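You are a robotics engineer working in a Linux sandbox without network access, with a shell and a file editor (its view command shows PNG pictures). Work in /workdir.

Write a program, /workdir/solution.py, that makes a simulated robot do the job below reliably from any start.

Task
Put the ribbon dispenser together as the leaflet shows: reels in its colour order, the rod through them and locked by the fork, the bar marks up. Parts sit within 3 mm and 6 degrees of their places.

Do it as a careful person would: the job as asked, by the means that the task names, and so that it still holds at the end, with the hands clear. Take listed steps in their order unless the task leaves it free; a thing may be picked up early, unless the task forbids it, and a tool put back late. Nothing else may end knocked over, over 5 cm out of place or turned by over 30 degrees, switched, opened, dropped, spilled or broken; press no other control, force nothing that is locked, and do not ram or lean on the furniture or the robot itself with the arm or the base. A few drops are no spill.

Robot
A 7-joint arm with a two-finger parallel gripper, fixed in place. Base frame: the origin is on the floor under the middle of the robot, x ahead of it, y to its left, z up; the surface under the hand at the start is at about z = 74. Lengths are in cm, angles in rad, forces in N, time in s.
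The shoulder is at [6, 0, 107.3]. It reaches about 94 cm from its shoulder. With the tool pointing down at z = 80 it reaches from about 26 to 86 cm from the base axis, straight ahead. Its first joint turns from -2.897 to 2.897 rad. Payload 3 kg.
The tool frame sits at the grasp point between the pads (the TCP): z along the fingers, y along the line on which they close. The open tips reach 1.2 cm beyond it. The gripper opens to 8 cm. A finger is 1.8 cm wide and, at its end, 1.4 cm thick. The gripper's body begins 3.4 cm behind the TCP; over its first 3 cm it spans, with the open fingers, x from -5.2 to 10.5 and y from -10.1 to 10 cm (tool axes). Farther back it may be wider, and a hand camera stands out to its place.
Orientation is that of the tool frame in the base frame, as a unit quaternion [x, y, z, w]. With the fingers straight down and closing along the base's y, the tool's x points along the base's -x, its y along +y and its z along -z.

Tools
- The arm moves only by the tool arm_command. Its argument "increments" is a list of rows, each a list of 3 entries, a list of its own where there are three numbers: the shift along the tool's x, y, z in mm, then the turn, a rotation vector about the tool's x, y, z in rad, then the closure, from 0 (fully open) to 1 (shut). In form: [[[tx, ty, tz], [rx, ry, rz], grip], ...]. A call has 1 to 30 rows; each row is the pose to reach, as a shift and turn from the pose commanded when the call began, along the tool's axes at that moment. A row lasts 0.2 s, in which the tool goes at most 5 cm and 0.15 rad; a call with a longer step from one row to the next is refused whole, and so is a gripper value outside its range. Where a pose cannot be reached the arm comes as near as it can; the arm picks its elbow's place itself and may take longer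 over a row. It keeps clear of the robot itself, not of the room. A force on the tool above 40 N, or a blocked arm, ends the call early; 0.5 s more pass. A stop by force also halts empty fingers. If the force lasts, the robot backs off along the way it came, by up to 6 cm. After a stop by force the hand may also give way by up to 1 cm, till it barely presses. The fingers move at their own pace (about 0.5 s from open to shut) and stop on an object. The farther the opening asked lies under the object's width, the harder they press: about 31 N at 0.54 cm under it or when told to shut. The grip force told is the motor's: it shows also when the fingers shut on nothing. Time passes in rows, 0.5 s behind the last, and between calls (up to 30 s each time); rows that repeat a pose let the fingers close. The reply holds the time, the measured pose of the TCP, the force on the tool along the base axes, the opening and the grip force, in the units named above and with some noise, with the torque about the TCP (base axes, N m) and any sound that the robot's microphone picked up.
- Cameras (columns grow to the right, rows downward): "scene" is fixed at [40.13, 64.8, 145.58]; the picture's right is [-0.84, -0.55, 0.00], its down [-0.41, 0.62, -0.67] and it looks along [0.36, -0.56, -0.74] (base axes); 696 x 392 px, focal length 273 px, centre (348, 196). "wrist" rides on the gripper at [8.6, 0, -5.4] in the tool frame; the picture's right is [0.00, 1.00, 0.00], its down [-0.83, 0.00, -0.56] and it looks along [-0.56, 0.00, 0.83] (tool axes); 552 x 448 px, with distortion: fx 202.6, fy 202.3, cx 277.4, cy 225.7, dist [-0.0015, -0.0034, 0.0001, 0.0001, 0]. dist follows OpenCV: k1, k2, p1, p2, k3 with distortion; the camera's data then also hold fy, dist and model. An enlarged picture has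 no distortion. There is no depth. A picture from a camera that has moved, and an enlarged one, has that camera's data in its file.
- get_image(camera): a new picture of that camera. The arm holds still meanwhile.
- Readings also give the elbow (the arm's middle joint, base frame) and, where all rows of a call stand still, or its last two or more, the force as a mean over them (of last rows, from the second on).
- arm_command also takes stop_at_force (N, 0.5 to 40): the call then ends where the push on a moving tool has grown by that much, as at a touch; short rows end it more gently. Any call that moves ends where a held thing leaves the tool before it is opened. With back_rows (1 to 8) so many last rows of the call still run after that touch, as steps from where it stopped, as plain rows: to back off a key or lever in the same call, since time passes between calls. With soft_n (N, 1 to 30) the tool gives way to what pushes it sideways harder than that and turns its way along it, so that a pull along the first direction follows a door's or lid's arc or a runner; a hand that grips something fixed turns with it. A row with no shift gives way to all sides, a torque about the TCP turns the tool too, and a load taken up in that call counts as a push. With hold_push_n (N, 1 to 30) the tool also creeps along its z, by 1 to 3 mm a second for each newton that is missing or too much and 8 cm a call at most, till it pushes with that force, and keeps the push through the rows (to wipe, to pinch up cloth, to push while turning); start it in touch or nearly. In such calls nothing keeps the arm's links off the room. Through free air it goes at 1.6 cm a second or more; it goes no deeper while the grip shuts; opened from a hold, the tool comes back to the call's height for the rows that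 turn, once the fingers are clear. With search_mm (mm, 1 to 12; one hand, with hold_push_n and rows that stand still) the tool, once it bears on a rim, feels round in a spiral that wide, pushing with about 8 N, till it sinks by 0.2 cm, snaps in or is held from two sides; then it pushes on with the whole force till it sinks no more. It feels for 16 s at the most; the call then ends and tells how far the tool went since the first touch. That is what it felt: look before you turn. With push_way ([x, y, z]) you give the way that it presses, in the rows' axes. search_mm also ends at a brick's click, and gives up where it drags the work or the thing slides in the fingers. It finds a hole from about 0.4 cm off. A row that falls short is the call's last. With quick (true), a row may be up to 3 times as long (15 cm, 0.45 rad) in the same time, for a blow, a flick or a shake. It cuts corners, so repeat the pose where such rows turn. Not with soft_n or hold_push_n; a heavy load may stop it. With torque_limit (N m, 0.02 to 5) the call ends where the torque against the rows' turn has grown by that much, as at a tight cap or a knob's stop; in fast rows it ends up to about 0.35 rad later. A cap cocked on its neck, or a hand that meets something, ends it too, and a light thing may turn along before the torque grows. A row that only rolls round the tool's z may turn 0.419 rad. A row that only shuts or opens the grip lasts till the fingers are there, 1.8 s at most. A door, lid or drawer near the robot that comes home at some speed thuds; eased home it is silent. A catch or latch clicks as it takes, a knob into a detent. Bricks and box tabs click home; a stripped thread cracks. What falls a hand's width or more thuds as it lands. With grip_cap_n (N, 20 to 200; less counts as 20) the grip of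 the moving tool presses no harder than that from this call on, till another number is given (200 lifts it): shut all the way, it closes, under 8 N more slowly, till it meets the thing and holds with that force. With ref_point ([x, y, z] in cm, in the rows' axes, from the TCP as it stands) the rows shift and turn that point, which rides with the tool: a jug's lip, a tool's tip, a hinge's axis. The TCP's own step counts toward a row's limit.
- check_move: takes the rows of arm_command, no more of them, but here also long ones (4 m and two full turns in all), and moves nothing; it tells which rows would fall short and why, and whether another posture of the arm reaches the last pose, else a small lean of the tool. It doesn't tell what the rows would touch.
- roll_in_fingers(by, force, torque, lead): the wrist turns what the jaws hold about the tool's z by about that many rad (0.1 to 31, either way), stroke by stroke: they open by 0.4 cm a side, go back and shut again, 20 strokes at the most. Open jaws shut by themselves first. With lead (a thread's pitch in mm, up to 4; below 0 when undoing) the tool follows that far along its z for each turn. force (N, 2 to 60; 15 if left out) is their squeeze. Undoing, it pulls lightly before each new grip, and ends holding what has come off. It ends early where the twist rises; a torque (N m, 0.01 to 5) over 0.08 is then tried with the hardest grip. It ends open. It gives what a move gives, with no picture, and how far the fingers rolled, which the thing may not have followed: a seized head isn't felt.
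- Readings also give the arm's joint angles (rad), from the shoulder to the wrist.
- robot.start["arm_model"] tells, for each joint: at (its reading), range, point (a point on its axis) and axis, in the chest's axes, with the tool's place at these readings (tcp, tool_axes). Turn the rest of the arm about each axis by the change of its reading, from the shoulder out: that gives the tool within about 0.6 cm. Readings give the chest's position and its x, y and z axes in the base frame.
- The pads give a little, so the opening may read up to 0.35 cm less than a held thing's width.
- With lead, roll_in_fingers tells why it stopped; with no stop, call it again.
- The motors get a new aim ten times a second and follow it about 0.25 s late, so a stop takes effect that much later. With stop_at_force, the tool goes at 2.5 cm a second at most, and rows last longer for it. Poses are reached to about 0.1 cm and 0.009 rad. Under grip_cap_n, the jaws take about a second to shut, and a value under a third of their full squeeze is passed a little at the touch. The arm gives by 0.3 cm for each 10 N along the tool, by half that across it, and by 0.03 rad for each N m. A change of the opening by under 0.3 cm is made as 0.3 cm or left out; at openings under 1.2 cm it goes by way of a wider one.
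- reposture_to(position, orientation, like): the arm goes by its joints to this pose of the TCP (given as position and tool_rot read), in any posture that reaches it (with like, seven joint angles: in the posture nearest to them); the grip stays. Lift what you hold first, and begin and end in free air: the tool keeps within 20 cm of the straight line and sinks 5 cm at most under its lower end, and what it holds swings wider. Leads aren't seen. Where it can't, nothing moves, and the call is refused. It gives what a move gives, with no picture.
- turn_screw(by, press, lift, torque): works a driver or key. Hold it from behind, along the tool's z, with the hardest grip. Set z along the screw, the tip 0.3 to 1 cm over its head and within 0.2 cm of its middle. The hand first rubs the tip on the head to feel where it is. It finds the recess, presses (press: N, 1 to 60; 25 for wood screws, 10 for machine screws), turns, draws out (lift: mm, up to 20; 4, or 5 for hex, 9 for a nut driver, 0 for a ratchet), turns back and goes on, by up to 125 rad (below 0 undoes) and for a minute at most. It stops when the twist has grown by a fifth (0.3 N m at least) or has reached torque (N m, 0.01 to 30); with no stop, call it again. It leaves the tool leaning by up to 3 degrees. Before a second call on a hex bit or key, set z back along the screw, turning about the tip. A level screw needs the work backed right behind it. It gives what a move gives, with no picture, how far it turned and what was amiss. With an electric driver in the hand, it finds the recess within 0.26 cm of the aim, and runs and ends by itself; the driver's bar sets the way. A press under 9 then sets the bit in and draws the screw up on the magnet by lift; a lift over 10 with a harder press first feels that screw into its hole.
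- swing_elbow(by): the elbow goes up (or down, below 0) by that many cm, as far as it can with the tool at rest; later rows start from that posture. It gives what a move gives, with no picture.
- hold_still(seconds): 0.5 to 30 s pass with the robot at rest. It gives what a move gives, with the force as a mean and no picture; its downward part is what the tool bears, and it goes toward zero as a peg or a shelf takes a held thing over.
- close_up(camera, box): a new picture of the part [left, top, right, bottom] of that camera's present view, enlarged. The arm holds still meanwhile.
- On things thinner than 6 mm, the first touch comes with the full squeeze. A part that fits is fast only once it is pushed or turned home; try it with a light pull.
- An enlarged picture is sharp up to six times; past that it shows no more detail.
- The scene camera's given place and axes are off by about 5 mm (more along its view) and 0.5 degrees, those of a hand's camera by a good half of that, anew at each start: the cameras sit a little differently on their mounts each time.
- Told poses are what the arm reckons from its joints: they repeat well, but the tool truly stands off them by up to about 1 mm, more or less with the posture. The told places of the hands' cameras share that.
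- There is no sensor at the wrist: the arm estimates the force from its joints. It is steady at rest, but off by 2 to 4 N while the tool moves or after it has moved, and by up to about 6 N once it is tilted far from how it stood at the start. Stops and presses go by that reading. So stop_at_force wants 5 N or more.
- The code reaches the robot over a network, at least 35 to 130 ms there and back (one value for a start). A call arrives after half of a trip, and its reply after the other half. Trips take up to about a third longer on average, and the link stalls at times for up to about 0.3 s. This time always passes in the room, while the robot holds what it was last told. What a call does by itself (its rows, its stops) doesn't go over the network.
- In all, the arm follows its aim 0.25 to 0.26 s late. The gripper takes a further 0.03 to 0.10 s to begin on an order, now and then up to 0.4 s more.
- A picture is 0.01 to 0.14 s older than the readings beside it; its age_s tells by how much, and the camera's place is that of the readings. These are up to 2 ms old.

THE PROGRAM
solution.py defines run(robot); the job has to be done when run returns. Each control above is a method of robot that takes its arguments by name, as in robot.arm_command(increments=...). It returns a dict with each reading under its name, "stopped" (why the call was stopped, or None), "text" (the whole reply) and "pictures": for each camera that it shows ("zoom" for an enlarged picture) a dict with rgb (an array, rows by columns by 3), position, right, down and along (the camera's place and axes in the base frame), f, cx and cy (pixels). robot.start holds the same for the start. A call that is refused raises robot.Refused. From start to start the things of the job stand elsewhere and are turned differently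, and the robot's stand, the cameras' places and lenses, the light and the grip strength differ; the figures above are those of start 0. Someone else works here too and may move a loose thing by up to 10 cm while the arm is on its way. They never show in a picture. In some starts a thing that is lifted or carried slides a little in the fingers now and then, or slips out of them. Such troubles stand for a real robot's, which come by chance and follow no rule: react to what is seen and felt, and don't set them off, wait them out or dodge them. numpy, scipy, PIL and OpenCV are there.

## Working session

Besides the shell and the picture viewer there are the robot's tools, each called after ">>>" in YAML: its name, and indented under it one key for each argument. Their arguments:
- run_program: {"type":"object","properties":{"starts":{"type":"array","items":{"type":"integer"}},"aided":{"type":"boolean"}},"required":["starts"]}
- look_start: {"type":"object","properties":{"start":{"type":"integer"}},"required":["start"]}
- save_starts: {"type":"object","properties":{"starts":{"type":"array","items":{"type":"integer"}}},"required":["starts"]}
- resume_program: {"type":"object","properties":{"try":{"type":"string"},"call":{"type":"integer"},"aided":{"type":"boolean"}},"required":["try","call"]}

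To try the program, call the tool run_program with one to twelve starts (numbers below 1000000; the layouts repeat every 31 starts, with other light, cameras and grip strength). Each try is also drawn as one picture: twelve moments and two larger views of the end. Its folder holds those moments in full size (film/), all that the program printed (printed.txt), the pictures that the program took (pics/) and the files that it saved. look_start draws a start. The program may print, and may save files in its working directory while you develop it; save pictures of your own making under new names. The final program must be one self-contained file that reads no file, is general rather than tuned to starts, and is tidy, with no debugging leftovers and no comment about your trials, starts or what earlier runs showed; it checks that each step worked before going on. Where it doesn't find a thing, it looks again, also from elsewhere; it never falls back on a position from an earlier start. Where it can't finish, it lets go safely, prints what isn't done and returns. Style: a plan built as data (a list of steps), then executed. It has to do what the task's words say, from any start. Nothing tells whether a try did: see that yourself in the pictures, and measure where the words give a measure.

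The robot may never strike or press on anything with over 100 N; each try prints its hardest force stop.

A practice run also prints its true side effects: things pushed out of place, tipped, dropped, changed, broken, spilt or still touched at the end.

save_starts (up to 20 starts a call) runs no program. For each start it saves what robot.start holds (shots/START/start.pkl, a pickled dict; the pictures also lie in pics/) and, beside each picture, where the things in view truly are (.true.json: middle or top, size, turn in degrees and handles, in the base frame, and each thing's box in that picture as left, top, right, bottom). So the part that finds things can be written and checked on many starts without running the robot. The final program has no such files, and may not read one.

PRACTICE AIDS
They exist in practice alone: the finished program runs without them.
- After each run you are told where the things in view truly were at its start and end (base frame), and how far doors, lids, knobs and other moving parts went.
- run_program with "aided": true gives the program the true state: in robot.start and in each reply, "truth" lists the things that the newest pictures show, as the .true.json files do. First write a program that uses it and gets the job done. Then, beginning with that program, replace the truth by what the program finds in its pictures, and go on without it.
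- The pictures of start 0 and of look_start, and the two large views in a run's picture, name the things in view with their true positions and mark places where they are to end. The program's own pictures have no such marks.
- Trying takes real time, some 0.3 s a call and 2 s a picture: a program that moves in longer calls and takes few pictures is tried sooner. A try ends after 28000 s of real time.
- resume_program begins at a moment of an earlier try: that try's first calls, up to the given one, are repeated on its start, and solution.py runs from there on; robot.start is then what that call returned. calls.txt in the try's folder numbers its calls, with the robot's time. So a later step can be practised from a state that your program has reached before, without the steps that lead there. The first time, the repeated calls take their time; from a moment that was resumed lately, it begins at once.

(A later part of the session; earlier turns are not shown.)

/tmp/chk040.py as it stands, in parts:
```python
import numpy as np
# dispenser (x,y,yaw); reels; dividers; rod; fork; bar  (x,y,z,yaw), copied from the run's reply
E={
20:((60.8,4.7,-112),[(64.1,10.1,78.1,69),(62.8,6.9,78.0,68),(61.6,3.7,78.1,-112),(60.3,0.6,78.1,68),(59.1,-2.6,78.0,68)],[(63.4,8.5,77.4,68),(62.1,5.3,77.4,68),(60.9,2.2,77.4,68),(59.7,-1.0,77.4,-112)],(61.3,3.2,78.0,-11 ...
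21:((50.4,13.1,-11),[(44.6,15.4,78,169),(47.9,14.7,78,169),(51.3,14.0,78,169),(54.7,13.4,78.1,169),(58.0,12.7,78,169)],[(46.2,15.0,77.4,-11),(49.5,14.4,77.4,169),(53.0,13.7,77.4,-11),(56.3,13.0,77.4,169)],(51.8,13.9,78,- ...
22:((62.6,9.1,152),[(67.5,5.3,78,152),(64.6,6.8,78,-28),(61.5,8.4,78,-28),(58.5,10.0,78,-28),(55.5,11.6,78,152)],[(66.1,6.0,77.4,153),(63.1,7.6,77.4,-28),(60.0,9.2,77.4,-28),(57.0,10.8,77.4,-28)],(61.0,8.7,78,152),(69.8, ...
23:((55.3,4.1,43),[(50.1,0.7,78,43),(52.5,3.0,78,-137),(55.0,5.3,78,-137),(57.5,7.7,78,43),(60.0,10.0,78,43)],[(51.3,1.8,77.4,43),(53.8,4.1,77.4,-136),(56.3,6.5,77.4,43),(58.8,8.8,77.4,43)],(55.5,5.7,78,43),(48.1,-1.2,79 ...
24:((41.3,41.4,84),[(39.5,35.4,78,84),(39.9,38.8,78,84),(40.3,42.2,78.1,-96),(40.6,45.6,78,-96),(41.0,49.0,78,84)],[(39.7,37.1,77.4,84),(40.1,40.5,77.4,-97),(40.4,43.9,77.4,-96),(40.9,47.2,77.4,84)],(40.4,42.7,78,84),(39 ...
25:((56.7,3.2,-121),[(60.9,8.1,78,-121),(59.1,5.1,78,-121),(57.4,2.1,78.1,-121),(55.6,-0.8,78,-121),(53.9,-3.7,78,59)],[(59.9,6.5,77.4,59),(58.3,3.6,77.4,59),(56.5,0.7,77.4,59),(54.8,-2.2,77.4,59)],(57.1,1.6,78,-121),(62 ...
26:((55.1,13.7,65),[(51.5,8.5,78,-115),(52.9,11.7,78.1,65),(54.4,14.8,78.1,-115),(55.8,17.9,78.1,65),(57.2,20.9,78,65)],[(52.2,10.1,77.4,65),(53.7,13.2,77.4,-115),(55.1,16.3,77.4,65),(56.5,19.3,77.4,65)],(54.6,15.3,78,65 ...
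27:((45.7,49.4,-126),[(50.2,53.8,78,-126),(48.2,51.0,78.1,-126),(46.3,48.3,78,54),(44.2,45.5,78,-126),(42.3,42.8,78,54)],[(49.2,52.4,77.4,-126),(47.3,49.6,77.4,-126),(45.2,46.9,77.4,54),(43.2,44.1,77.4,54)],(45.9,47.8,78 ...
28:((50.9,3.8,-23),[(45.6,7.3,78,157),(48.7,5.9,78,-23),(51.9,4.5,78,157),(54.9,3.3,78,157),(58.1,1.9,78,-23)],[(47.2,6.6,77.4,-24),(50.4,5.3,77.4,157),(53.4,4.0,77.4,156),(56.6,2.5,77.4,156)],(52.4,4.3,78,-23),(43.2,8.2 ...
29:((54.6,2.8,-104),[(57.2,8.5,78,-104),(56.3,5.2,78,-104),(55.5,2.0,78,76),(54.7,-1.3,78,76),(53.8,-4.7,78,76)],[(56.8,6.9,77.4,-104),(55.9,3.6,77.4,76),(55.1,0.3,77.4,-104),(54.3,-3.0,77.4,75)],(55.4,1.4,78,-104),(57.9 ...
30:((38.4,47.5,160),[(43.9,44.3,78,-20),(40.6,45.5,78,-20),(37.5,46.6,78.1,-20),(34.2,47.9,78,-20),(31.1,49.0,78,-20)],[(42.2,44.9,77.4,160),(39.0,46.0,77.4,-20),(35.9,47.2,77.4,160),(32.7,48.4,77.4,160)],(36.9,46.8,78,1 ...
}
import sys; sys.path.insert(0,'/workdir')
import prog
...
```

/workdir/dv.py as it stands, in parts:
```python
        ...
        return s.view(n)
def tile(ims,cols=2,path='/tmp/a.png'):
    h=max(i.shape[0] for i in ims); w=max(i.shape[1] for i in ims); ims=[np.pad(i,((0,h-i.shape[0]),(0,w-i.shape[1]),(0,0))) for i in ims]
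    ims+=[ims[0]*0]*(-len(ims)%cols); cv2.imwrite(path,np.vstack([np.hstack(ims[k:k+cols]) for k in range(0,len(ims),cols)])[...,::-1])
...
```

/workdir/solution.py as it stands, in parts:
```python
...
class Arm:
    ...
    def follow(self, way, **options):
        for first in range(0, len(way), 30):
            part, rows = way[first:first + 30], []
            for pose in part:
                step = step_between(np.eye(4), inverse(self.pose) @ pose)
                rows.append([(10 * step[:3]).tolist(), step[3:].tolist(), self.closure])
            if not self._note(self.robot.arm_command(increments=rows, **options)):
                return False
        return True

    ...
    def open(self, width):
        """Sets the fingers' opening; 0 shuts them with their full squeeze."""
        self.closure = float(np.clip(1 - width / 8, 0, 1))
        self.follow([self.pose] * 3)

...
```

>>> run_program:
  starts: [206,239,272,305,338,371,403,437,472,507,542,577]
  aided: false

```text
start 206: the program ran to its end; ended at 969 s after 512 calls; force stops 0; side effects: none; picture: runs/047_start206/film.png
truly, at the start (base frame, cm): ribbon dispenser middle [60.8, 4.7, 77.2], turned -112.0 degrees; ribbon reel middle [57.2, 29.5, 77.2], turned -90.0 degrees; ribbon reel middle [66.8, 23.7, 77.2], turned -90.0 degrees; ribbon reel middle [63.0, 44.4, 75.1], turned 178.0 degrees; ribbon reel middle [57.2, 35.3, 77.2], turned -90.0 degrees; ribbon reel middle [66.8, 29.5, 77.2], turned -90.0 degrees; reel divider middle [76.2, -13.3, 76.8], turned -91.0 degrees; reel divider middle [76.2, -16.8, 76.8], turned -91.0 degrees; reel divider middle [76.1, -20.3, 76.8], turned -91.0 degrees; reel divider middle [76.0, -23.8, 76.8], turned -91.0 degrees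; reel rod middle [65.3, -24.4, 76.8], turned -91.0 degrees; locking fork middle [70.4, -29.7, 75.2], turned -90.0 degrees; measuring bar middle [51.1, -15.1, 74.7], turned -8.0 degrees; purple ribbon reel middle [57.2, 23.7, 77.2], turned -90.0 degrees; reel tray middle [62.0, 29.5, 74.8], turned -90.0 degrees
truly, at the end (base frame, cm): ribbon dispenser middle [60.8, 4.8, 77.2], turned -112.0 degrees; ribbon reel middle [64.1, 10.1, 78.0], turned -112.0 degrees; ribbon reel middle [62.9, 7.0, 78.0], turned 68.0 degrees; ribbon reel middle [61.6, 3.8, 78.0], turned -112.0 degrees; ribbon reel middle [60.4, 0.7, 78.0], turned -112.0 degrees; ribbon reel middle [59.1, -2.5, 78.0], turned -112.0 degrees; reel divider middle [63.6, 8.5, 77.4], turned 68.0 degrees; reel divider middle [62.3, 5.4, 77.4], turned 68.0 degrees; reel divider middle [61.0, 2.3, 77.4], turned 68.0 degrees; reel divider middle [59.8, -1.0, 77.4], turned 68.0 degrees; reel rod middle [61.4, 3.3, 78.0], turned -112.0 degrees; locking fork middle [65.1, 12.6, 79.6], turned 68.0 degrees; measuring bar middle [56.5, 5.9, 76.1], turned -112.0 degrees; purple ribbon reel middle [57.2, 23.7, 77.2], turned -90.0 degrees
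fit the fork: the fork is no longer where it was
fit the fork: the fork has slid in the fingers
Done.

start 239: the program ran to its end; ended at 969 s after 521 calls; force stops 0; side effects: none; picture: runs/047_start239/film.png
truly, at the start (base frame, cm): ribbon dispenser middle [62.6, 9.1, 77.2], turned 152.0 degrees; ribbon reel middle [57.2, 34.5, 77.2], turned -90.0 degrees; ribbon reel middle [66.8, 28.7, 77.2], turned -90.0 degrees; ribbon reel middle [67.5, 49.2, 75.1], turned 4.0 degrees; ribbon reel middle [57.2, 40.3, 77.2], turned -90.0 degrees; ribbon reel middle [66.8, 34.5, 77.2], turned -90.0 degrees; reel divider middle [71.8, -7.5, 76.8], turned -81.0 degrees; reel divider middle [72.3, -10.9, 76.8], turned -81.0 degrees; reel divider middle [72.8, -14.4, 76.8], turned -81.0 degrees; reel divider middle [73.4, -17.9, 76.8], turned -81.0 degrees; reel rod middle [62.9, -20.3, 76.8], turned -81.0 degrees; locking fork middle [67.7, -22.9, 75.2], turned -72.0 degrees; measuring bar middle [52.3, -24.4, 74.7], turned 119.0 degrees; parts board middle [69.2, -18.5, 75.6], turned -81.0 degrees
truly, at the end (base frame, cm): ribbon dispenser middle [62.6, 9.1, 77.2], turned 152.0 degrees; ribbon reel middle [67.6, 5.2, 78.0], turned 152.0 degrees; ribbon reel middle [64.6, 6.8, 78.0], turned -28.0 degrees; ribbon reel middle [61.5, 8.4, 78.1], turned 152.0 degrees; ribbon reel middle [58.4, 10.1, 78.0], turned -28.0 degrees; ribbon reel middle [55.5, 11.6, 78.0], turned -28.0 degrees; reel divider middle [66.0, 6.1, 77.4], turned 152.0 degrees; reel divider middle [63.1, 7.7, 77.4], turned -28.0 degrees; reel divider middle [60.0, 9.2, 77.4], turned -28.0 degrees; reel divider middle [57.0, 10.8, 77.4], turned 152.0 degrees; reel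 rod middle [61.0, 8.7, 78.0], turned 152.0 degrees; locking fork middle [69.8, 4.0, 79.6], turned -28.0 degrees; measuring bar middle [64.1, 13.4, 76.1], turned -28.0 degrees; purple ribbon reel middle [57.2, 28.7, 77.2], turned -90.0 degrees
fit the bar: the bar has slipped out of the fingers
Done.

start 272: the program ran to its end; ended at 848 s after 443 calls; force stops 0; side effects: none; picture: runs/047_start272/film.png
truly, at the start (base frame, cm): ribbon dispenser middle [48.4, 49.6, 77.2], turned 63.0 degrees; ribbon reel middle [23.1, 64.8, 77.2], turned -45.0 degrees; ribbon reel middle [34.0, 67.5, 77.2], turned -45.0 degrees; ribbon reel middle [20.4, 83.3, 75.1], turned 128.0 degrees; ribbon reel middle [19.0, 68.9, 77.2], turned -45.0 degrees; ribbon reel middle [29.9, 71.6, 77.2], turned -45.0 degrees; reel divider middle [66.3, 48.7, 76.8], turned -43.0 degrees; reel divider middle [68.8, 46.3, 76.8], turned -43.0 degrees; reel divider middle [71.4, 43.9, 76.8], turned -43.0 degrees; reel divider middle [73.9, 41.4, 76.8], turned -43.0 degrees; reel rod middle [67.1, 33.1, 76.8], turned -43.0 degrees; locking fork middle [83.2, 32.2, 77.2], turned -33.0 degrees; measuring bar middle [57.6, 23.3, 74.7], turned 9.0 degrees; purple ribbon reel middle [27.2, 60.7, 77.2], turned -45.0 degrees; reel tray middle [26.5, 68.2, 74.8], turned -45.0 degrees
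truly, at the end (base frame, cm): ribbon dispenser middle [41.2, 41.5, 77.2], turned 83.0 degrees; ribbon reel middle [39.4, 35.5, 78.0], turned -97.0 degrees; ribbon reel middle [39.8, 38.8, 78.0], turned -97.0 degrees; ribbon reel middle [40.2, 42.1, 78.1], turned -97.0 degrees; ribbon reel middle [40.6, 45.5, 78.0], turned -97.0 degrees; ribbon reel middle [41.0, 48.9, 78.0], turned -97.0 degrees; reel divider middle [39.6, 37.1, 77.4], turned -97.0 degrees; reel divider middle [40.0, 40.5, 77.4], turned 83.0 degrees; reel divider middle [40.5, 43.9, 77.4], turned 84.0 degrees; reel divider middle [40.8, 47.2, 77.4], turned -97.0 degrees; reel rod middle [40.2, 42.8, 78.0], turned 84.0 degrees; locking fork middle [39.2, 32.9, 79.6], turned -97.0 degrees; measuring bar middle [45.8, 41.5, 76.1], turned 83.0 degrees; purple ribbon reel middle [27.3, 60.8, 77.2], turned -45.0 degrees
fit the divider 4: the divider 4 has slid in the fingers
Done.

start 305: the program ran to its end; ended at 815 s after 454 calls; force stops 0; side effects: none; picture: runs/047_start305/film.png
truly, at the start (base frame, cm): ribbon dispenser middle [55.1, 13.8, 77.2], turned 65.0 degrees; ribbon reel middle [57.3, 39.8, 77.2], turned -93.0 degrees; ribbon reel middle [71.2, 27.8, 75.5], turned -87.0 degrees; ribbon reel middle [68.2, 53.2, 75.1], turned -42.0 degrees; ribbon reel middle [58.0, 51.4, 75.4], turned 87.0 degrees; ribbon reel middle [66.8, 39.2, 77.2], turned -93.0 degrees; reel divider middle [72.7, -3.4, 76.8], turned -81.0 degrees; reel divider middle [73.3, -6.9, 76.8], turned -81.0 degrees; reel divider middle [73.8, -10.3, 76.8], turned -81.0 degrees; reel divider middle [74.3, -13.8, 76.8], turned -81.0 degrees; reel rod middle [66.5, -18.4, 75.5], turned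 -87.0 degrees; locking fork middle [75.0, -18.2, 77.4], turned -81.0 degrees; measuring bar middle [52.6, -14.9, 74.7], turned -99.0 degrees; purple ribbon reel middle [56.9, 34.0, 77.2], turned -93.0 degrees; reel tray middle [62.0, 39.5, 74.8], turned -93.0 degrees; parts board middle [70.2, -14.4, 75.6], turned -81.0 degrees
truly, at the end (base frame, cm): ribbon dispenser middle [55.1, 13.7, 77.2], turned 65.0 degrees; ribbon reel middle [51.4, 8.5, 78.0], turned -115.0 degrees; ribbon reel middle [52.9, 11.6, 78.0], turned 65.0 degrees; ribbon reel middle [54.3, 14.8, 78.1], turned -115.0 degrees; ribbon reel middle [55.7, 17.8, 78.1], turned 65.0 degrees; ribbon reel middle [57.2, 20.9, 78.0], turned 65.0 degrees; reel divider middle [52.2, 10.1, 77.4], turned -115.0 degrees; reel divider middle [53.6, 13.1, 77.4], turned -115.0 degrees; reel divider middle [55.1, 16.2, 77.4], turned -115.0 degrees; reel divider middle [56.5, 19.4, 77.4], turned 65.0 degrees; reel rod middle [54.6, 15.2, 78.0], turned 65.0 degrees; locking fork middle [50.4, 6.2, 79.6], turned 65.0 degrees; measuring bar middle [59.4, 12.3, 76.1], turned -115.0 degrees; purple ribbon reel middle [56.9, 34.0, 77.2], turned -93.0 degrees
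fit the rod: the rod has slipped out of the fingers
Done.

start 338: the program ran to its end; ended at 829 s after 440 calls; force stops 0; side effects: none; picture: runs/047_start338/film.png
truly, at the start (base frame, cm): ribbon dispenser middle [56.5, 4.1, 77.2], turned -13.0 degrees; ribbon reel middle [57.2, 24.5, 77.2], turned -90.0 degrees; ribbon reel middle [66.8, 18.7, 77.2], turned -90.0 degrees; ribbon reel middle [66.8, 30.3, 77.2], turned -90.0 degrees; ribbon reel middle [55.2, 38.0, 75.1], turned 44.0 degrees; ribbon reel middle [66.8, 24.5, 77.2], turned -90.0 degrees; reel divider middle [73.6, -17.3, 76.8], turned -84.0 degrees; reel divider middle [73.9, -20.7, 76.8], turned -84.0 degrees; reel divider middle [74.2, -24.2, 76.8], turned -84.0 degrees; reel divider middle [74.6, -27.7, 76.8], turned -84.0 degrees; reel rod middle [64.0, -29.5, 76.8], turned -84.0 degrees; locking fork middle [75.0, -32.2, 77.4], turned -84.0 degrees; measuring bar middle [51.7, -24.4, 74.7], turned 42.0 degrees
truly, at the end (base frame, cm): ribbon dispenser middle [51.0, 4.0, 77.2], turned -23.0 degrees; ribbon reel middle [45.8, 7.4, 78.0], turned 157.0 degrees; ribbon reel middle [48.9, 6.1, 78.1], turned 157.0 degrees; ribbon reel middle [52.0, 4.8, 78.0], turned 157.0 degrees; ribbon reel middle [55.1, 3.4, 78.1], turned 157.0 degrees; ribbon reel middle [58.3, 2.1, 78.0], turned -23.0 degrees; reel divider middle [47.3, 6.8, 77.4], turned 157.0 degrees; reel divider middle [50.5, 5.5, 77.4], turned -23.0 degrees; reel divider middle [53.6, 4.1, 77.4], turned 157.0 degrees; reel divider middle [56.7, 2.8, 77.4], turned -23.0 degrees; reel rod middle [52.5, 4.6, 78.0], turned -24.0 degrees; locking fork middle [43.4, 8.5, 79.6], turned 157.0 degrees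; measuring bar middle [49.8, -0.3, 76.1], turned 157.0 degrees; purple ribbon reel middle [57.1, 18.7, 77.2], turned -90.0 degrees
fit the fork: the fork has slipped out of the fingers
Done.

start 371: the program ran to its end; ended at 975 s after 488 calls; force stops 0; side effects: none; picture: runs/047_start371/film.png
truly, at the start (base frame, cm): ribbon dispenser middle [47.5, 52.6, 77.2], turned 80.0 degrees; ribbon reel middle [23.1, 64.8, 77.2], turned -45.0 degrees; ribbon reel middle [34.0, 67.5, 77.2], turned -45.0 degrees; ribbon reel middle [15.7, 77.7, 75.1], turned -172.0 degrees; ribbon reel middle [19.0, 68.9, 77.2], turned -45.0 degrees; ribbon reel middle [30.5, 71.0, 77.2], turned -43.0 degrees; reel divider middle [65.8, 46.4, 76.8], turned -43.0 degrees; reel divider middle [68.3, 44.0, 76.8], turned -43.0 degrees; reel divider middle [70.9, 41.6, 76.8], turned -43.0 degrees; reel divider middle [73.4, 39.2, 76.8], turned -43.0 degrees; reel rod middle [71.8, 18.7, 74.9], turned 22.0 degrees; locking fork middle [76.7, 36.1, 77.4], turned -43.0 degrees; measuring bar middle [54.6, 28.8, 74.7], turned -44.0 degrees; parts board middle [70.5, 36.1, 75.6], turned -43.0 degrees
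truly, at the end (base frame, cm): ribbon dispenser middle [49.3, 51.9, 77.2], turned 132.0 degrees; ribbon reel middle [52.6, 46.6, 78.0], turned 132.0 degrees; ribbon reel middle [50.3, 49.1, 78.0], turned -48.0 degrees; ribbon reel middle [48.0, 51.6, 78.1], turned 132.0 degrees; ribbon reel middle [45.7, 54.1, 78.0], turned -48.0 degrees; ribbon reel middle [43.4, 56.7, 78.0], turned -48.0 degrees; reel divider middle [51.5, 47.8, 77.4], turned 132.0 degrees; reel divider middle [49.2, 50.3, 77.4], turned -48.0 degrees; reel divider middle [46.9, 52.8, 77.4], turned -48.0 degrees; reel divider middle [44.6, 55.4, 77.4], turned 132.0 degrees; reel rod middle [47.7, 52.0, 78.0], turned 132.0 degrees; locking fork middle [54.4, 44.6, 79.6], turned 134.0 degrees; measuring bar middle [52.2, 55.3, 76.1], turned 132.0 degrees; purple ribbon reel middle [27.3, 60.8, 77.2], turned -45.0 degrees
make room round the dispenser: the dispenser is no longer where it was
fit the divider 4: the divider 4 has slid in the fingers
Done.

start 403: the program ran to its end; ended at 979 s after 502 calls; force stops 0; side effects: none; picture: runs/047_start403/film.png
truly, at the start (base frame, cm): ribbon dispenser middle [63.9, 14.9, 77.2], turned -108.0 degrees; ribbon reel middle [57.2, 39.5, 77.2], turned -90.0 degrees; ribbon reel middle [66.8, 33.7, 77.2], turned -90.0 degrees; ribbon reel middle [66.7, 54.7, 75.1], turned -42.0 degrees; ribbon reel middle [57.2, 45.3, 77.2], turned -90.0 degrees; ribbon reel middle [66.8, 39.5, 77.2], turned -90.0 degrees; reel divider middle [75.7, -3.0, 76.8], turned -90.0 degrees; reel divider middle [75.7, -6.5, 76.8], turned -90.0 degrees; reel divider middle [75.7, -10.0, 76.8], turned -90.0 degrees; reel divider middle [75.7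, -13.5, 76.8], turned -90.0 degrees; reel rod middle [64.2, -15.4, 75.1], turned -116.0 degrees; locking fork middle [74.8, -28.3, 74.6], turned -2.0 degrees; measuring bar middle [51.9, -12.2, 74.7], turned -72.0 degrees; purple ribbon reel middle [57.2, 33.7, 77.2], turned -90.0 degrees; reel tray middle [62.0, 39.5, 74.8], turned -90.0 degrees
truly, at the end (base frame, cm): ribbon dispenser middle [63.9, 14.9, 77.2], turned -108.0 degrees; ribbon reel middle [66.8, 20.5, 78.0], turned -108.0 degrees; ribbon reel middle [65.8, 17.3, 78.0], turned 72.0 degrees; ribbon reel middle [64.7, 14.1, 78.1], turned -108.0 degrees; ribbon reel middle [63.7, 10.8, 78.0], turned 72.0 degrees; ribbon reel middle [62.6, 7.5, 78.0], turned 72.0 degrees; reel divider middle [66.3, 18.9, 77.4], turned -108.0 degrees; reel divider middle [65.2, 15.7, 77.4], turned 72.0 degrees; reel divider middle [64.2, 12.3, 77.4], turned 72.0 degrees; reel divider middle [63.1, 9.2, 77.4], turned 72.0 degrees; reel rod middle [64.5, 13.5, 78.0], turned -108.0 degrees; locking fork middle [67.6, 22.9, 79.6], turned -108.0 degrees; measuring bar middle [59.5, 15.8, 76.1], turned -108.0 degrees; purple ribbon reel middle [57.2, 33.7, 77.2], turned -90.0 degrees
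look over the table: the pictures of the dispenser don't agree
fit the divider 2: the divider 2 has slipped out of the fingers
Done.

start 437: the program ran to its end; ended at 882 s after 461 calls; force stops 1, the hardest at 40 N; side effects: none; picture: runs/047_start437/film.png
truly, at the start (base frame, cm): ribbon dispenser middle [62.3, 14.5, 77.2], turned 50.0 degrees; ribbon reel middle [57.2, 39.5, 77.2], turned -90.0 degrees; ribbon reel middle [66.8, 33.7, 77.2], turned -90.0 degrees; ribbon reel middle [66.8, 45.3, 77.2], turned -90.0 degrees; ribbon reel middle [68.7, 54.5, 75.1], turned 96.0 degrees; ribbon reel middle [66.8, 39.5, 77.2], turned -90.0 degrees; reel divider middle [76.8, -3.4, 76.8], turned -92.0 degrees; reel divider middle [76.7, -6.9, 76.8], turned -92.0 degrees; reel divider middle [76.6, -10.4, 76.8], turned -92.0 degrees; reel divider middle [76.5, -13.9, 76.8], turned -92.0 degrees; reel rod middle [67.2, -28.2, 74.9], turned 165.0 degrees; locking fork middle [70.5, -12.6, 75.2], turned 76.0 degrees; measuring bar middle [50.3, -10.2, 74.7], turned -17.0 degrees
truly, at the end (base frame, cm): ribbon dispenser middle [58.7, 10.5, 77.2], turned 50.0 degrees; ribbon reel middle [54.0, 6.5, 78.0], turned -130.0 degrees; ribbon reel middle [56.1, 9.0, 78.0], turned 50.0 degrees; ribbon reel middle [58.3, 11.7, 78.0], turned -130.0 degrees; ribbon reel middle [60.5, 14.3, 78.1], turned -130.0 degrees; ribbon reel middle [62.7, 17.0, 78.0], turned -130.0 degrees; reel divider middle [55.1, 7.8, 77.4], turned 50.0 degrees; reel divider middle [57.2, 10.4, 77.4], turned -130.0 degrees; reel divider middle [59.3, 13.0, 77.4], turned 50.0 degrees; reel divider middle [61.5, 15.6, 77.4], turned 50.0 degrees; reel rod middle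 [58.7, 12.1, 78.0], turned 50.0 degrees; locking fork middle [52.3, 4.4, 79.6], turned 50.0 degrees; measuring bar middle [62.6, 8.1, 76.1], turned 50.0 degrees; purple ribbon reel middle [57.2, 33.7, 77.2], turned -90.0 degrees
fit the rod: the dispenser had to be found anew
Done.

start 472: the program ran to its end; ended at 791 s after 422 calls; force stops 0; side effects: none; picture: runs/047_start472/film.png
truly, at the start (base frame, cm): ribbon dispenser middle [60.7, -5.9, 77.2], turned -62.0 degrees; ribbon reel middle [57.2, 19.5, 77.2], turned -90.0 degrees; ribbon reel middle [62.7, 6.7, 76.6], turned 7.0 degrees; ribbon reel middle [66.8, 25.3, 77.2], turned -90.0 degrees; ribbon reel middle [66.0, 33.6, 75.1], turned 14.0 degrees; ribbon reel middle [66.8, 19.5, 77.2], turned -90.0 degrees; reel divider middle [76.0, -25.0, 76.8], turned -92.0 degrees; reel divider middle [75.9, -28.5, 76.8], turned -92.0 degrees; reel divider middle [75.8, -32.0, 76.8], turned -92.0 degrees; reel divider middle [75.7, -35.5, 76.8], turned -92.0 degrees; reel rod middle [60.7, -40.5, 75.8], turned -56.0 degrees; locking fork middle [70.9, -42.5, 77.2], turned 169.0 degrees; measuring bar middle [51.6, -38.1, 74.7], turned -115.0 degrees; purple ribbon reel middle [57.2, 13.7, 77.2], turned -90.0 degrees; reel tray middle [62.0, 19.5, 74.8], turned -90.0 degrees
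truly, at the end (base frame, cm): ribbon dispenser middle [60.7, -5.9, 77.2], turned -62.0 degrees; ribbon reel middle [58.8, 0.1, 78.0], turned 118.0 degrees; ribbon reel middle [60.4, -2.9, 78.1], turned 118.0 degrees; ribbon reel middle [61.9, -5.9, 78.0], turned -62.0 degrees; ribbon reel middle [63.5, -8.9, 78.1], turned 118.0 degrees; ribbon reel middle [65.1, -11.9, 78.0], turned 118.0 degrees; reel divider middle [59.5, -1.4, 77.4], turned -62.0 degrees; reel divider middle [61.1, -4.4, 77.4], turned 118.0 degrees; reel divider middle [62.7, -7.5, 77.4], turned -62.0 degrees; reel divider middle [64.3, -10.5, 77.4], turned 118.0 degrees; reel rod middle [62.2, -6.4, 78.0], turned -62.0 degrees; locking fork middle [57.6, 2.4, 79.6], turned 117.0 degrees; measuring bar middle [57.0, -8.5, 76.1], turned 118.0 degrees; purple ribbon reel middle [57.2, 13.7, 77.2], turned -90.0 degrees; reel tray middle [62.0, 19.5, 74.8], turned -90.0 degrees
Done.

start 507: the program ran to its end; ended at 870 s after 455 calls; force stops 0; side effects: none; picture: runs/047_start507/film.png
truly, at the start (base frame, cm): ribbon dispenser middle [46.6, 49.5, 77.2], turned 73.0 degrees; ribbon reel middle [20.9, 67.4, 77.2], turned -72.0 degrees; ribbon reel middle [31.8, 64.9, 77.2], turned -72.0 degrees; ribbon reel middle [28.3, 75.9, 77.2], turned -72.0 degrees; ribbon reel middle [19.1, 73.0, 77.2], turned -72.0 degrees; ribbon reel middle [30.0, 70.4, 77.2], turned -72.0 degrees; reel divider middle [66.3, 47.9, 76.8], turned -45.0 degrees; reel divider middle [68.7, 45.4, 76.8], turned -45.0 degrees; reel divider middle [71.2, 42.9, 76.8], turned -45.0 degrees; reel divider middle [73.7, 40.4, 76.8], turned -45.0 degrees; reel rod middle [79.1, 25.8, 74.9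], turned -134.0 degrees; locking fork middle [71.8, 34.0, 75.2], turned 147.0 degrees; measuring bar middle [60.0, 19.5, 74.7], turned -141.0 degrees
truly, at the end (base frame, cm): ribbon dispenser middle [42.0, 40.3, 77.2], turned 82.0 degrees; ribbon reel middle [40.1, 34.4, 78.0], turned -98.0 degrees; ribbon reel middle [40.5, 37.8, 78.0], turned 82.0 degrees; ribbon reel middle [41.0, 41.1, 78.0], turned 82.0 degrees; ribbon reel middle [41.5, 44.5, 78.0], turned 82.0 degrees; ribbon reel middle [42.0, 47.8, 78.0], turned 82.0 degrees; reel divider middle [40.3, 36.0, 77.4], turned 82.0 degrees; reel divider middle [40.8, 39.4, 77.4], turned 82.0 degrees; reel divider middle [41.3, 42.8, 77.4], turned -98.0 degrees; reel divider middle [41.7, 46.2, 77.4], turned 82.0 degrees; reel rod middle [41.1, 41.7, 78.0], turned 82.0 degrees; locking fork middle [39.7, 31.8, 79.6], turned 82.0 degrees; measuring bar middle [46.5, 40.3, 76.1], turned -98.0 degrees; purple ribbon reel middle [22.8, 61.9, 77.2], turned -72.0 degrees
fit the fork: a move was refused: it found no way there; nothing moved
Done.

start 542: the program ran to its end; ended at 1040 s after 551 calls; force stops 0; side effects: none; picture: runs/047_start542/film.png
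truly, at the start (base frame, cm): ribbon dispenser middle [61.1, 15.6, 77.2], turned 142.0 degrees; ribbon reel middle [57.2, 39.5, 77.2], turned -90.0 degrees; ribbon reel middle [66.8, 33.7, 77.2], turned -90.0 degrees; ribbon reel middle [67.8, 53.7, 75.1], turned -106.0 degrees; ribbon reel middle [57.2, 45.3, 77.2], turned -90.0 degrees; ribbon reel middle [66.8, 39.5, 77.2], turned -90.0 degrees; reel divider middle [75.9, -4.9, 76.8], turned -92.0 degrees; reel divider middle [75.8, -8.4, 76.8], turned -92.0 degrees; reel divider middle [75.8, -11.9, 76.8], turned -92.0 degrees; reel divider middle [75.7, -15.4, 76.8], turned -92.0 degrees; reel rod middle [64.9, -15.9, 76.8], turned -92.0 degrees; locking fork middle [68.7, -27.6, 75.2], turned 178.0 degrees; measuring bar middle [50.5, -6.4, 74.7], turned -111.0 degrees; purple ribbon reel middle [57.2, 33.7, 77.2], turned -90.0 degrees; reel tray middle [62.0, 39.5, 74.8], turned -90.0 degrees
truly, at the end (base frame, cm): ribbon dispenser middle [61.1, 15.6, 77.2], turned 142.0 degrees; ribbon reel middle [65.4, 10.9, 78.0], turned -38.0 degrees; ribbon reel middle [62.7, 13.0, 78.0], turned 142.0 degrees; ribbon reel middle [60.0, 15.0, 78.0], turned -38.0 degrees; ribbon reel middle [57.2, 17.2, 78.0], turned 142.0 degrees; ribbon reel middle [54.6, 19.2, 78.0], turned 142.0 degrees; reel divider middle [64.0, 11.9, 77.4], turned -38.0 degrees; reel divider middle [61.4, 14.0, 77.4], turned 142.0 degrees; reel divider middle [58.7, 16.1, 77.4], turned -38.0 degrees; reel divider middle [56.0, 18.2, 77.4], turned -38.0 degrees; reel rod middle [59.5, 15.4, 78.0], turned 142.0 degrees; locking fork middle [67.4, 9.2, 79.6], turned 142.0 degrees; measuring bar middle [63.4, 19.4, 76.1], turned 142.0 degrees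; purple ribbon reel middle [57.2, 33.7, 77.2], turned -90.0 degrees
fit the divider 3: the divider 3 has slipped out of the fingers
fit the bar: the bar has slipped out of the fingers
fit the bar: there is no clear way to a pose
Done.

start 577: the program ran to its end; ended at 918 s after 476 calls; force stops 0; side effects: none; picture: runs/047_start577/film.png
truly, at the start (base frame, cm): ribbon dispenser middle [61.8, 8.2, 77.2], turned -138.0 degrees; ribbon reel middle [57.2, 34.5, 77.2], turned -90.0 degrees; ribbon reel middle [66.8, 28.7, 77.2], turned -90.0 degrees; ribbon reel middle [68.4, 49.2, 75.1], turned 135.0 degrees; ribbon reel middle [52.0, 48.6, 75.1], turned -95.0 degrees; ribbon reel middle [66.8, 34.5, 77.2], turned -90.0 degrees; reel divider middle [76.8, -9.9, 76.8], turned -95.0 degrees; reel divider middle [76.5, -13.4, 76.8], turned -95.0 degrees; reel divider middle [76.2, -16.9, 76.8], turned -95.0 degrees; reel divider middle [75.9, -20.4, 76.8], turned -95.0 degrees; reel rod middle [58.9, -24.9, 75.8], turned -48.0 degrees; locking fork middle [72.2, -22.2, 76.6], turned -41.0 degrees; measuring bar middle [52.4, -21.8, 74.7], turned 53.0 degrees; parts board middle [71.7, -20.0, 75.6], turned -95.0 degrees
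truly, at the end (base frame, cm): ribbon dispenser middle [61.8, 8.2, 77.2], turned -138.0 degrees; ribbon reel middle [67.1, 11.5, 78.0], turned 42.0 degrees; ribbon reel middle [64.6, 9.3, 78.0], turned 42.0 degrees; ribbon reel middle [62.1, 7.0, 78.1], turned 42.0 degrees; ribbon reel middle [59.6, 4.7, 78.1], turned -138.0 degrees; ribbon reel middle [57.1, 2.5, 78.0], turned 42.0 degrees; reel divider middle [65.9, 10.4, 77.4], turned -138.0 degrees; reel divider middle [63.3, 8.1, 77.4], turned -138.0 degrees; reel divider middle [60.8, 5.9, 77.4], turned 42.0 degrees; reel divider middle [58.3, 3.6, 77.4], turned -138.0 degrees; reel rod middle [61.6, 6.6, 78.0], turned -138.0 degrees; locking fork middle [69.0, 13.4, 79.6], turned 42.0 degrees; measuring bar middle [58.4, 11.1, 76.1], turned -138.0 degrees; purple ribbon reel middle [57.2, 28.7, 77.2], turned -90.0 degrees
Done.
```

```bash
cd /workdir; cmp solution.py runs/047_start437/solution.py && echo "same as tested"; python3 - <<'P'
src=open('/tmp/chk040.py').read()
E='''import numpy as np
E={
206:((60.8,4.8,-112),[(64.1,10.1,78,-112),(62.9,7.0,78,68),(61.6,3.8,78,-112),(60.4,0.7,78,-112),(59.1,-2.5,78,-112)],[(63.6,8.5,77.4,68),(62.3,5.4,77.4,68),(61.0,2.3,77.4,68),(59.8,-1.0,77.4,68)],(61.4,3.3,78,-112),(65.1,12.6,79.6,68),(56.5,5.9,76.1,-112)),
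239:((62.6,9.1,152),[(67.6,5.2,78,152),(64.6,6.8,78,-28),(61.5,8.4,78.1,152),(58.4,10.1,78,-28),(55.5,11.6,78,-28)],[(66.0,6.1,77.4,152),(63.1,7.7,77.4,-28),(60.0,9.2,77.4,-28),(57.0,10.8,77.4,152)],(61.0,8.7,78,152),(69.8,4.0,79.6,-28),(64.1,13.4,76.1,-28)),
272:((41.2,41.5,83),[(39.4,35.5,78,-97),(39.8,38.8,78,-97),(40.2,42.1,78.1,-97),(40.6,45.5,78,-97),(41.0,48.9,78,-97)],[(39.6,37.1,77.4,-97),(40.0,40.5,77.4,83),(40.5,43.9,77.4,84),(40.8,47.2,77.4,-97)],(40.2,42.8,78,84),(39.2,32.9,79.6,-97),(45.8,41.5,76.1,83)),
305:((55.1,13.7,65),[(51.4,8.5,78,-115),(52.9,11.6,78,65),(54.3,14.8,78.1,-115),(55.7,17.8,78.1,65),(57.2,20.9,78,65)],[(52.2,10.1,77.4,-115),(53.6,13.1,77.4,-115),(55.1,16.2,77.4,-115),(56.5,19.4,77.4,65)],(54.6,15.2,78,65),(50.4,6.2,79.6,65),(59.4,12.3,76.1,-115)),
338:((51.0,4.0,-23),[(45.8,7.4,78,157),(48.9,6.1,78.1,157),(52.0,4.8,78,157),(55.1,3.4,78.1,157),(58.3,2.1,78,-23)],[(47.3,6.8,77.4,157),(50.5,5.5,77.4,-23),(53.6,4.1,77.4,157),(56.7,2.8,77.4,-23)],(52.5,4.6,78,-24),(43.4,8.5,79.6,157),(49.8,-0.3,76.1,157)),
371:((49.3,51.9,132),[(52.6,46.6,78,132),(50.3,49.1,78,-48),(48.0,51.6,78.1,132),(45.7,54.1,78,-48),(43.4,56.7,78,-48)],[(51.5,47.8,77.4,132),(49.2,50.3,77.4,-48),(46.9,52.8,77.4,-48),(44.6,55.4,77.4,132)],(47.7,52.0,78,132),(54.4,44.6,79.6,134),(52.2,55.3,76.1,132)),
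403:((63.9,14.9,-108),[(66.8,20.5,78,-108),(65.8,17.3,78,72),(64.7,14.1,78.1,-108),(63.7,10.8,78,72),(62.6,7.5,78,72)],[(66.3,18.9,77.4,-108),(65.2,15.7,77.4,72),(64.2,12.3,77.4,72),(63.1,9.2,77.4,72)],(64.5,13.5,78,-108),(67.6,22.9,79.6,-108),(59.5,15.8,76.1,-108)),
437:((58.7,10.5,50),[(54.0,6.5,78,-130),(56.1,9.0,78,50),(58.3,11.7,78,-130),(60.5,14.3,78.1,-130),(62.7,17.0,78,-130)],[(55.1,7.8,77.4,50),(57.2,10.4,77.4,-130),(59.3,13.0,77.4,50),(61.5,15.6,77.4,50)],(58.7,12.1,78,50),(52.3,4.4,79.6,50),(62.6,8.1,76.1,50)),
472:((60.7,-5.9,-62),[(58.8,0.1,78,118),(60.4,-2.9,78.1,118),(61.9,-5.9,78,-62),(63.5,-8.9,78.1,118),(65.1,-11.9,78,118)],[(59.5,-1.4,77.4,-62),(61.1,-4.4,77.4,118),(62.7,-7.5,77.4,-62),(64.3,-10.5,77.4,118)],(62.2,-6.4,78,-62),(57.6,2.4,79.6,117),(57.0,-8.5,76.1,118)),
507:((42.0,40.3,82),[(40.1,34.4,78,-98),(40.5,37.8,78,82),(41.0,41.1,78,82),(41.5,44.5,78,82),(42.0,47.8,78,82)],[(40.3,36.0,77.4,82),(40.8,39.4,77.4,82),(41.3,42.8,77.4,-98),(41.7,46.2,77.4,82)],(41.1,41.7,78,82),(39.7,31.8,79.6,82),(46.5,40.3,76.1,-98)),
542:((61.1,15.6,142),[(65.4,10.9,78,-38),(62.7,13.0,78,142),(60.0,15.0,78,-38),(57.2,17.2,78,142),(54.6,19.2,78,142)],[(64.0,11.9,77.4,-38),(61.4,14.0,77.4,142),(58.7,16.1,77.4,-38),(56.0,18.2,77.4,-38)],(59.5,15.4,78,142),(67.4,9.2,79.6,142),(63.4,19.4,76.1,142)),
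577:((61.8,8.2,-138),[(67.1,11.5,78,42),(64.6,9.3,78,42),(62.1,7.0,78.1,42),(59.6,4.7,78.1,-138),(57.1,2.5,78,42)],[(65.9,10.4,77.4,-138),(63.3,8.1,77.4,-138),(60.8,5.9,77.4,42),(58.3,3.6,77.4,-138)],(61.6,6.6,78,-138),(69.0,13.4,79.6,42),(58.4,11.1,76.1,-138)),
}
'''
exec(E+src[src.index('import sys'):])
import glob,cv2
T=[]
for s in E:
    z=sorted(glob.glob(f'runs/047_start{s}/pics/*zoom*.png'),key=lambda p:int(p.split('/')[-1].split('_')[0]))
    im=cv2.resize(cv2.imread(z[-2]),(380,308),interpolation=cv2.INTER_AREA); cv2.putText(im,str(s),(6,26),0,0.9,(255,255,255),2); T.append(im)
cv2.imwrite('/tmp/a.png',np.vstack([np.hstack(T[i:i+4]) for i in (0,4,8)]))
L=[l.split() for l in open('runs/047_start437/calls.txt')]
print([(b[0],round(float(b[1])-float(a[1]),1)) for a,b in zip(L,L[1:]) if b[3]=='arm_command' and float(b[1])-float(a[1])>5.2])
P
grep -l "slipped out" runs/04[07]_*/printed.txt | wc -l; cat runs/04[07]_*/printed.txt | grep -c "slipped out"; grep -l "has slid" runs/04[07]_*/printed.txt | wc -l
```

```text
same as tested
206 reels 0.16 dividers 0.16 rod 0.04 fork 0.15 bar 0.15  turn 0
239 reels 0.15 dividers 0.14 rod 0.03 fork 0.06 bar 0.01  turn 0
272 reels 0.25 dividers 0.19 rod 0.06 fork 0.18 bar 0.15  turn 1
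305 reels 0.19 dividers 0.18 rod 0.05 fork 0.08 bar 0.15  turn 0
338 reels 0.14 dividers 0.10 rod 0.07 fork 0.09 bar 0.14  turn 1
371 reels 0.13 dividers 0.15 rod 0.06 fork 0.14 bar 0.13  turn 2
403 reels 0.23 dividers 0.20 rod 0.11 fork 0.07 bar 0.20  turn 0
437 reels 0.14 dividers 0.11 rod 0.08 fork 0.15 bar 0.04  turn 0
472 reels 0.17 dividers 0.14 rod 0.06 fork 0.10 bar 0.14  turn 1
507 reels 0.09 dividers 0.10 rod 0.06 fork 0.04 bar 0.09  turn 0
542 reels 0.21 dividers 0.22 rod 0.08 fork 0.21 bar 0.19  turn 0
577 reels 0.19 dividers 0.13 rod 0.05 fork 0.20 bar 0.13  turn 0
[('26', 30.4), ('155', 5.6), ('182', 5.6), ('211', 5.6), ('224', 5.4), ('260', 5.7), ('288', 5.6), ('303', 5.7), ('322', 5.3), ('335', 6.6)]
7
9
5
```

View /tmp/a.png

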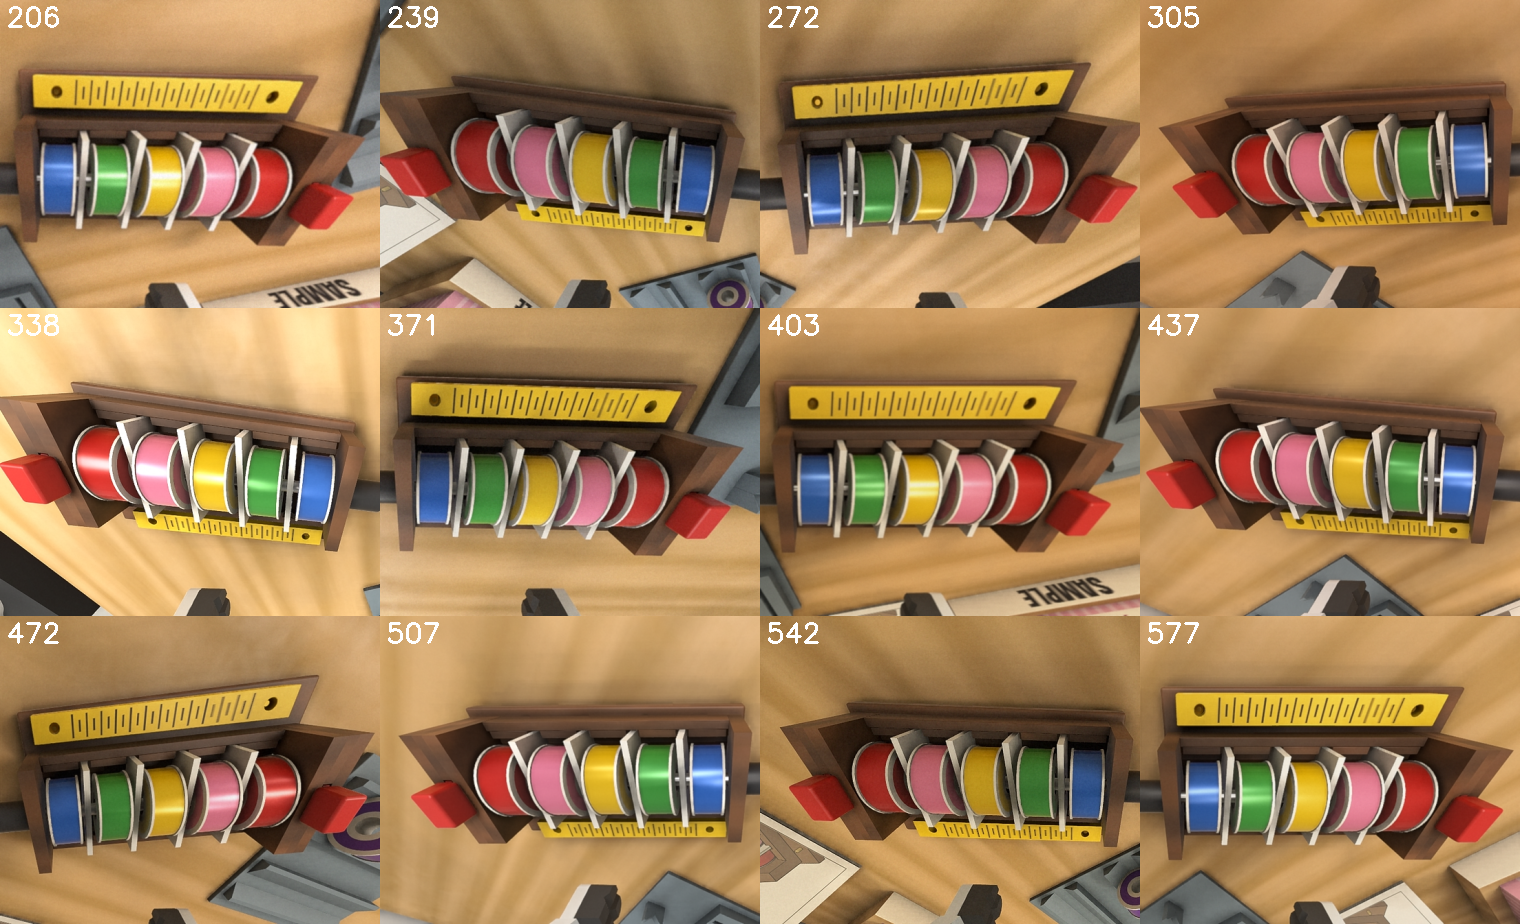

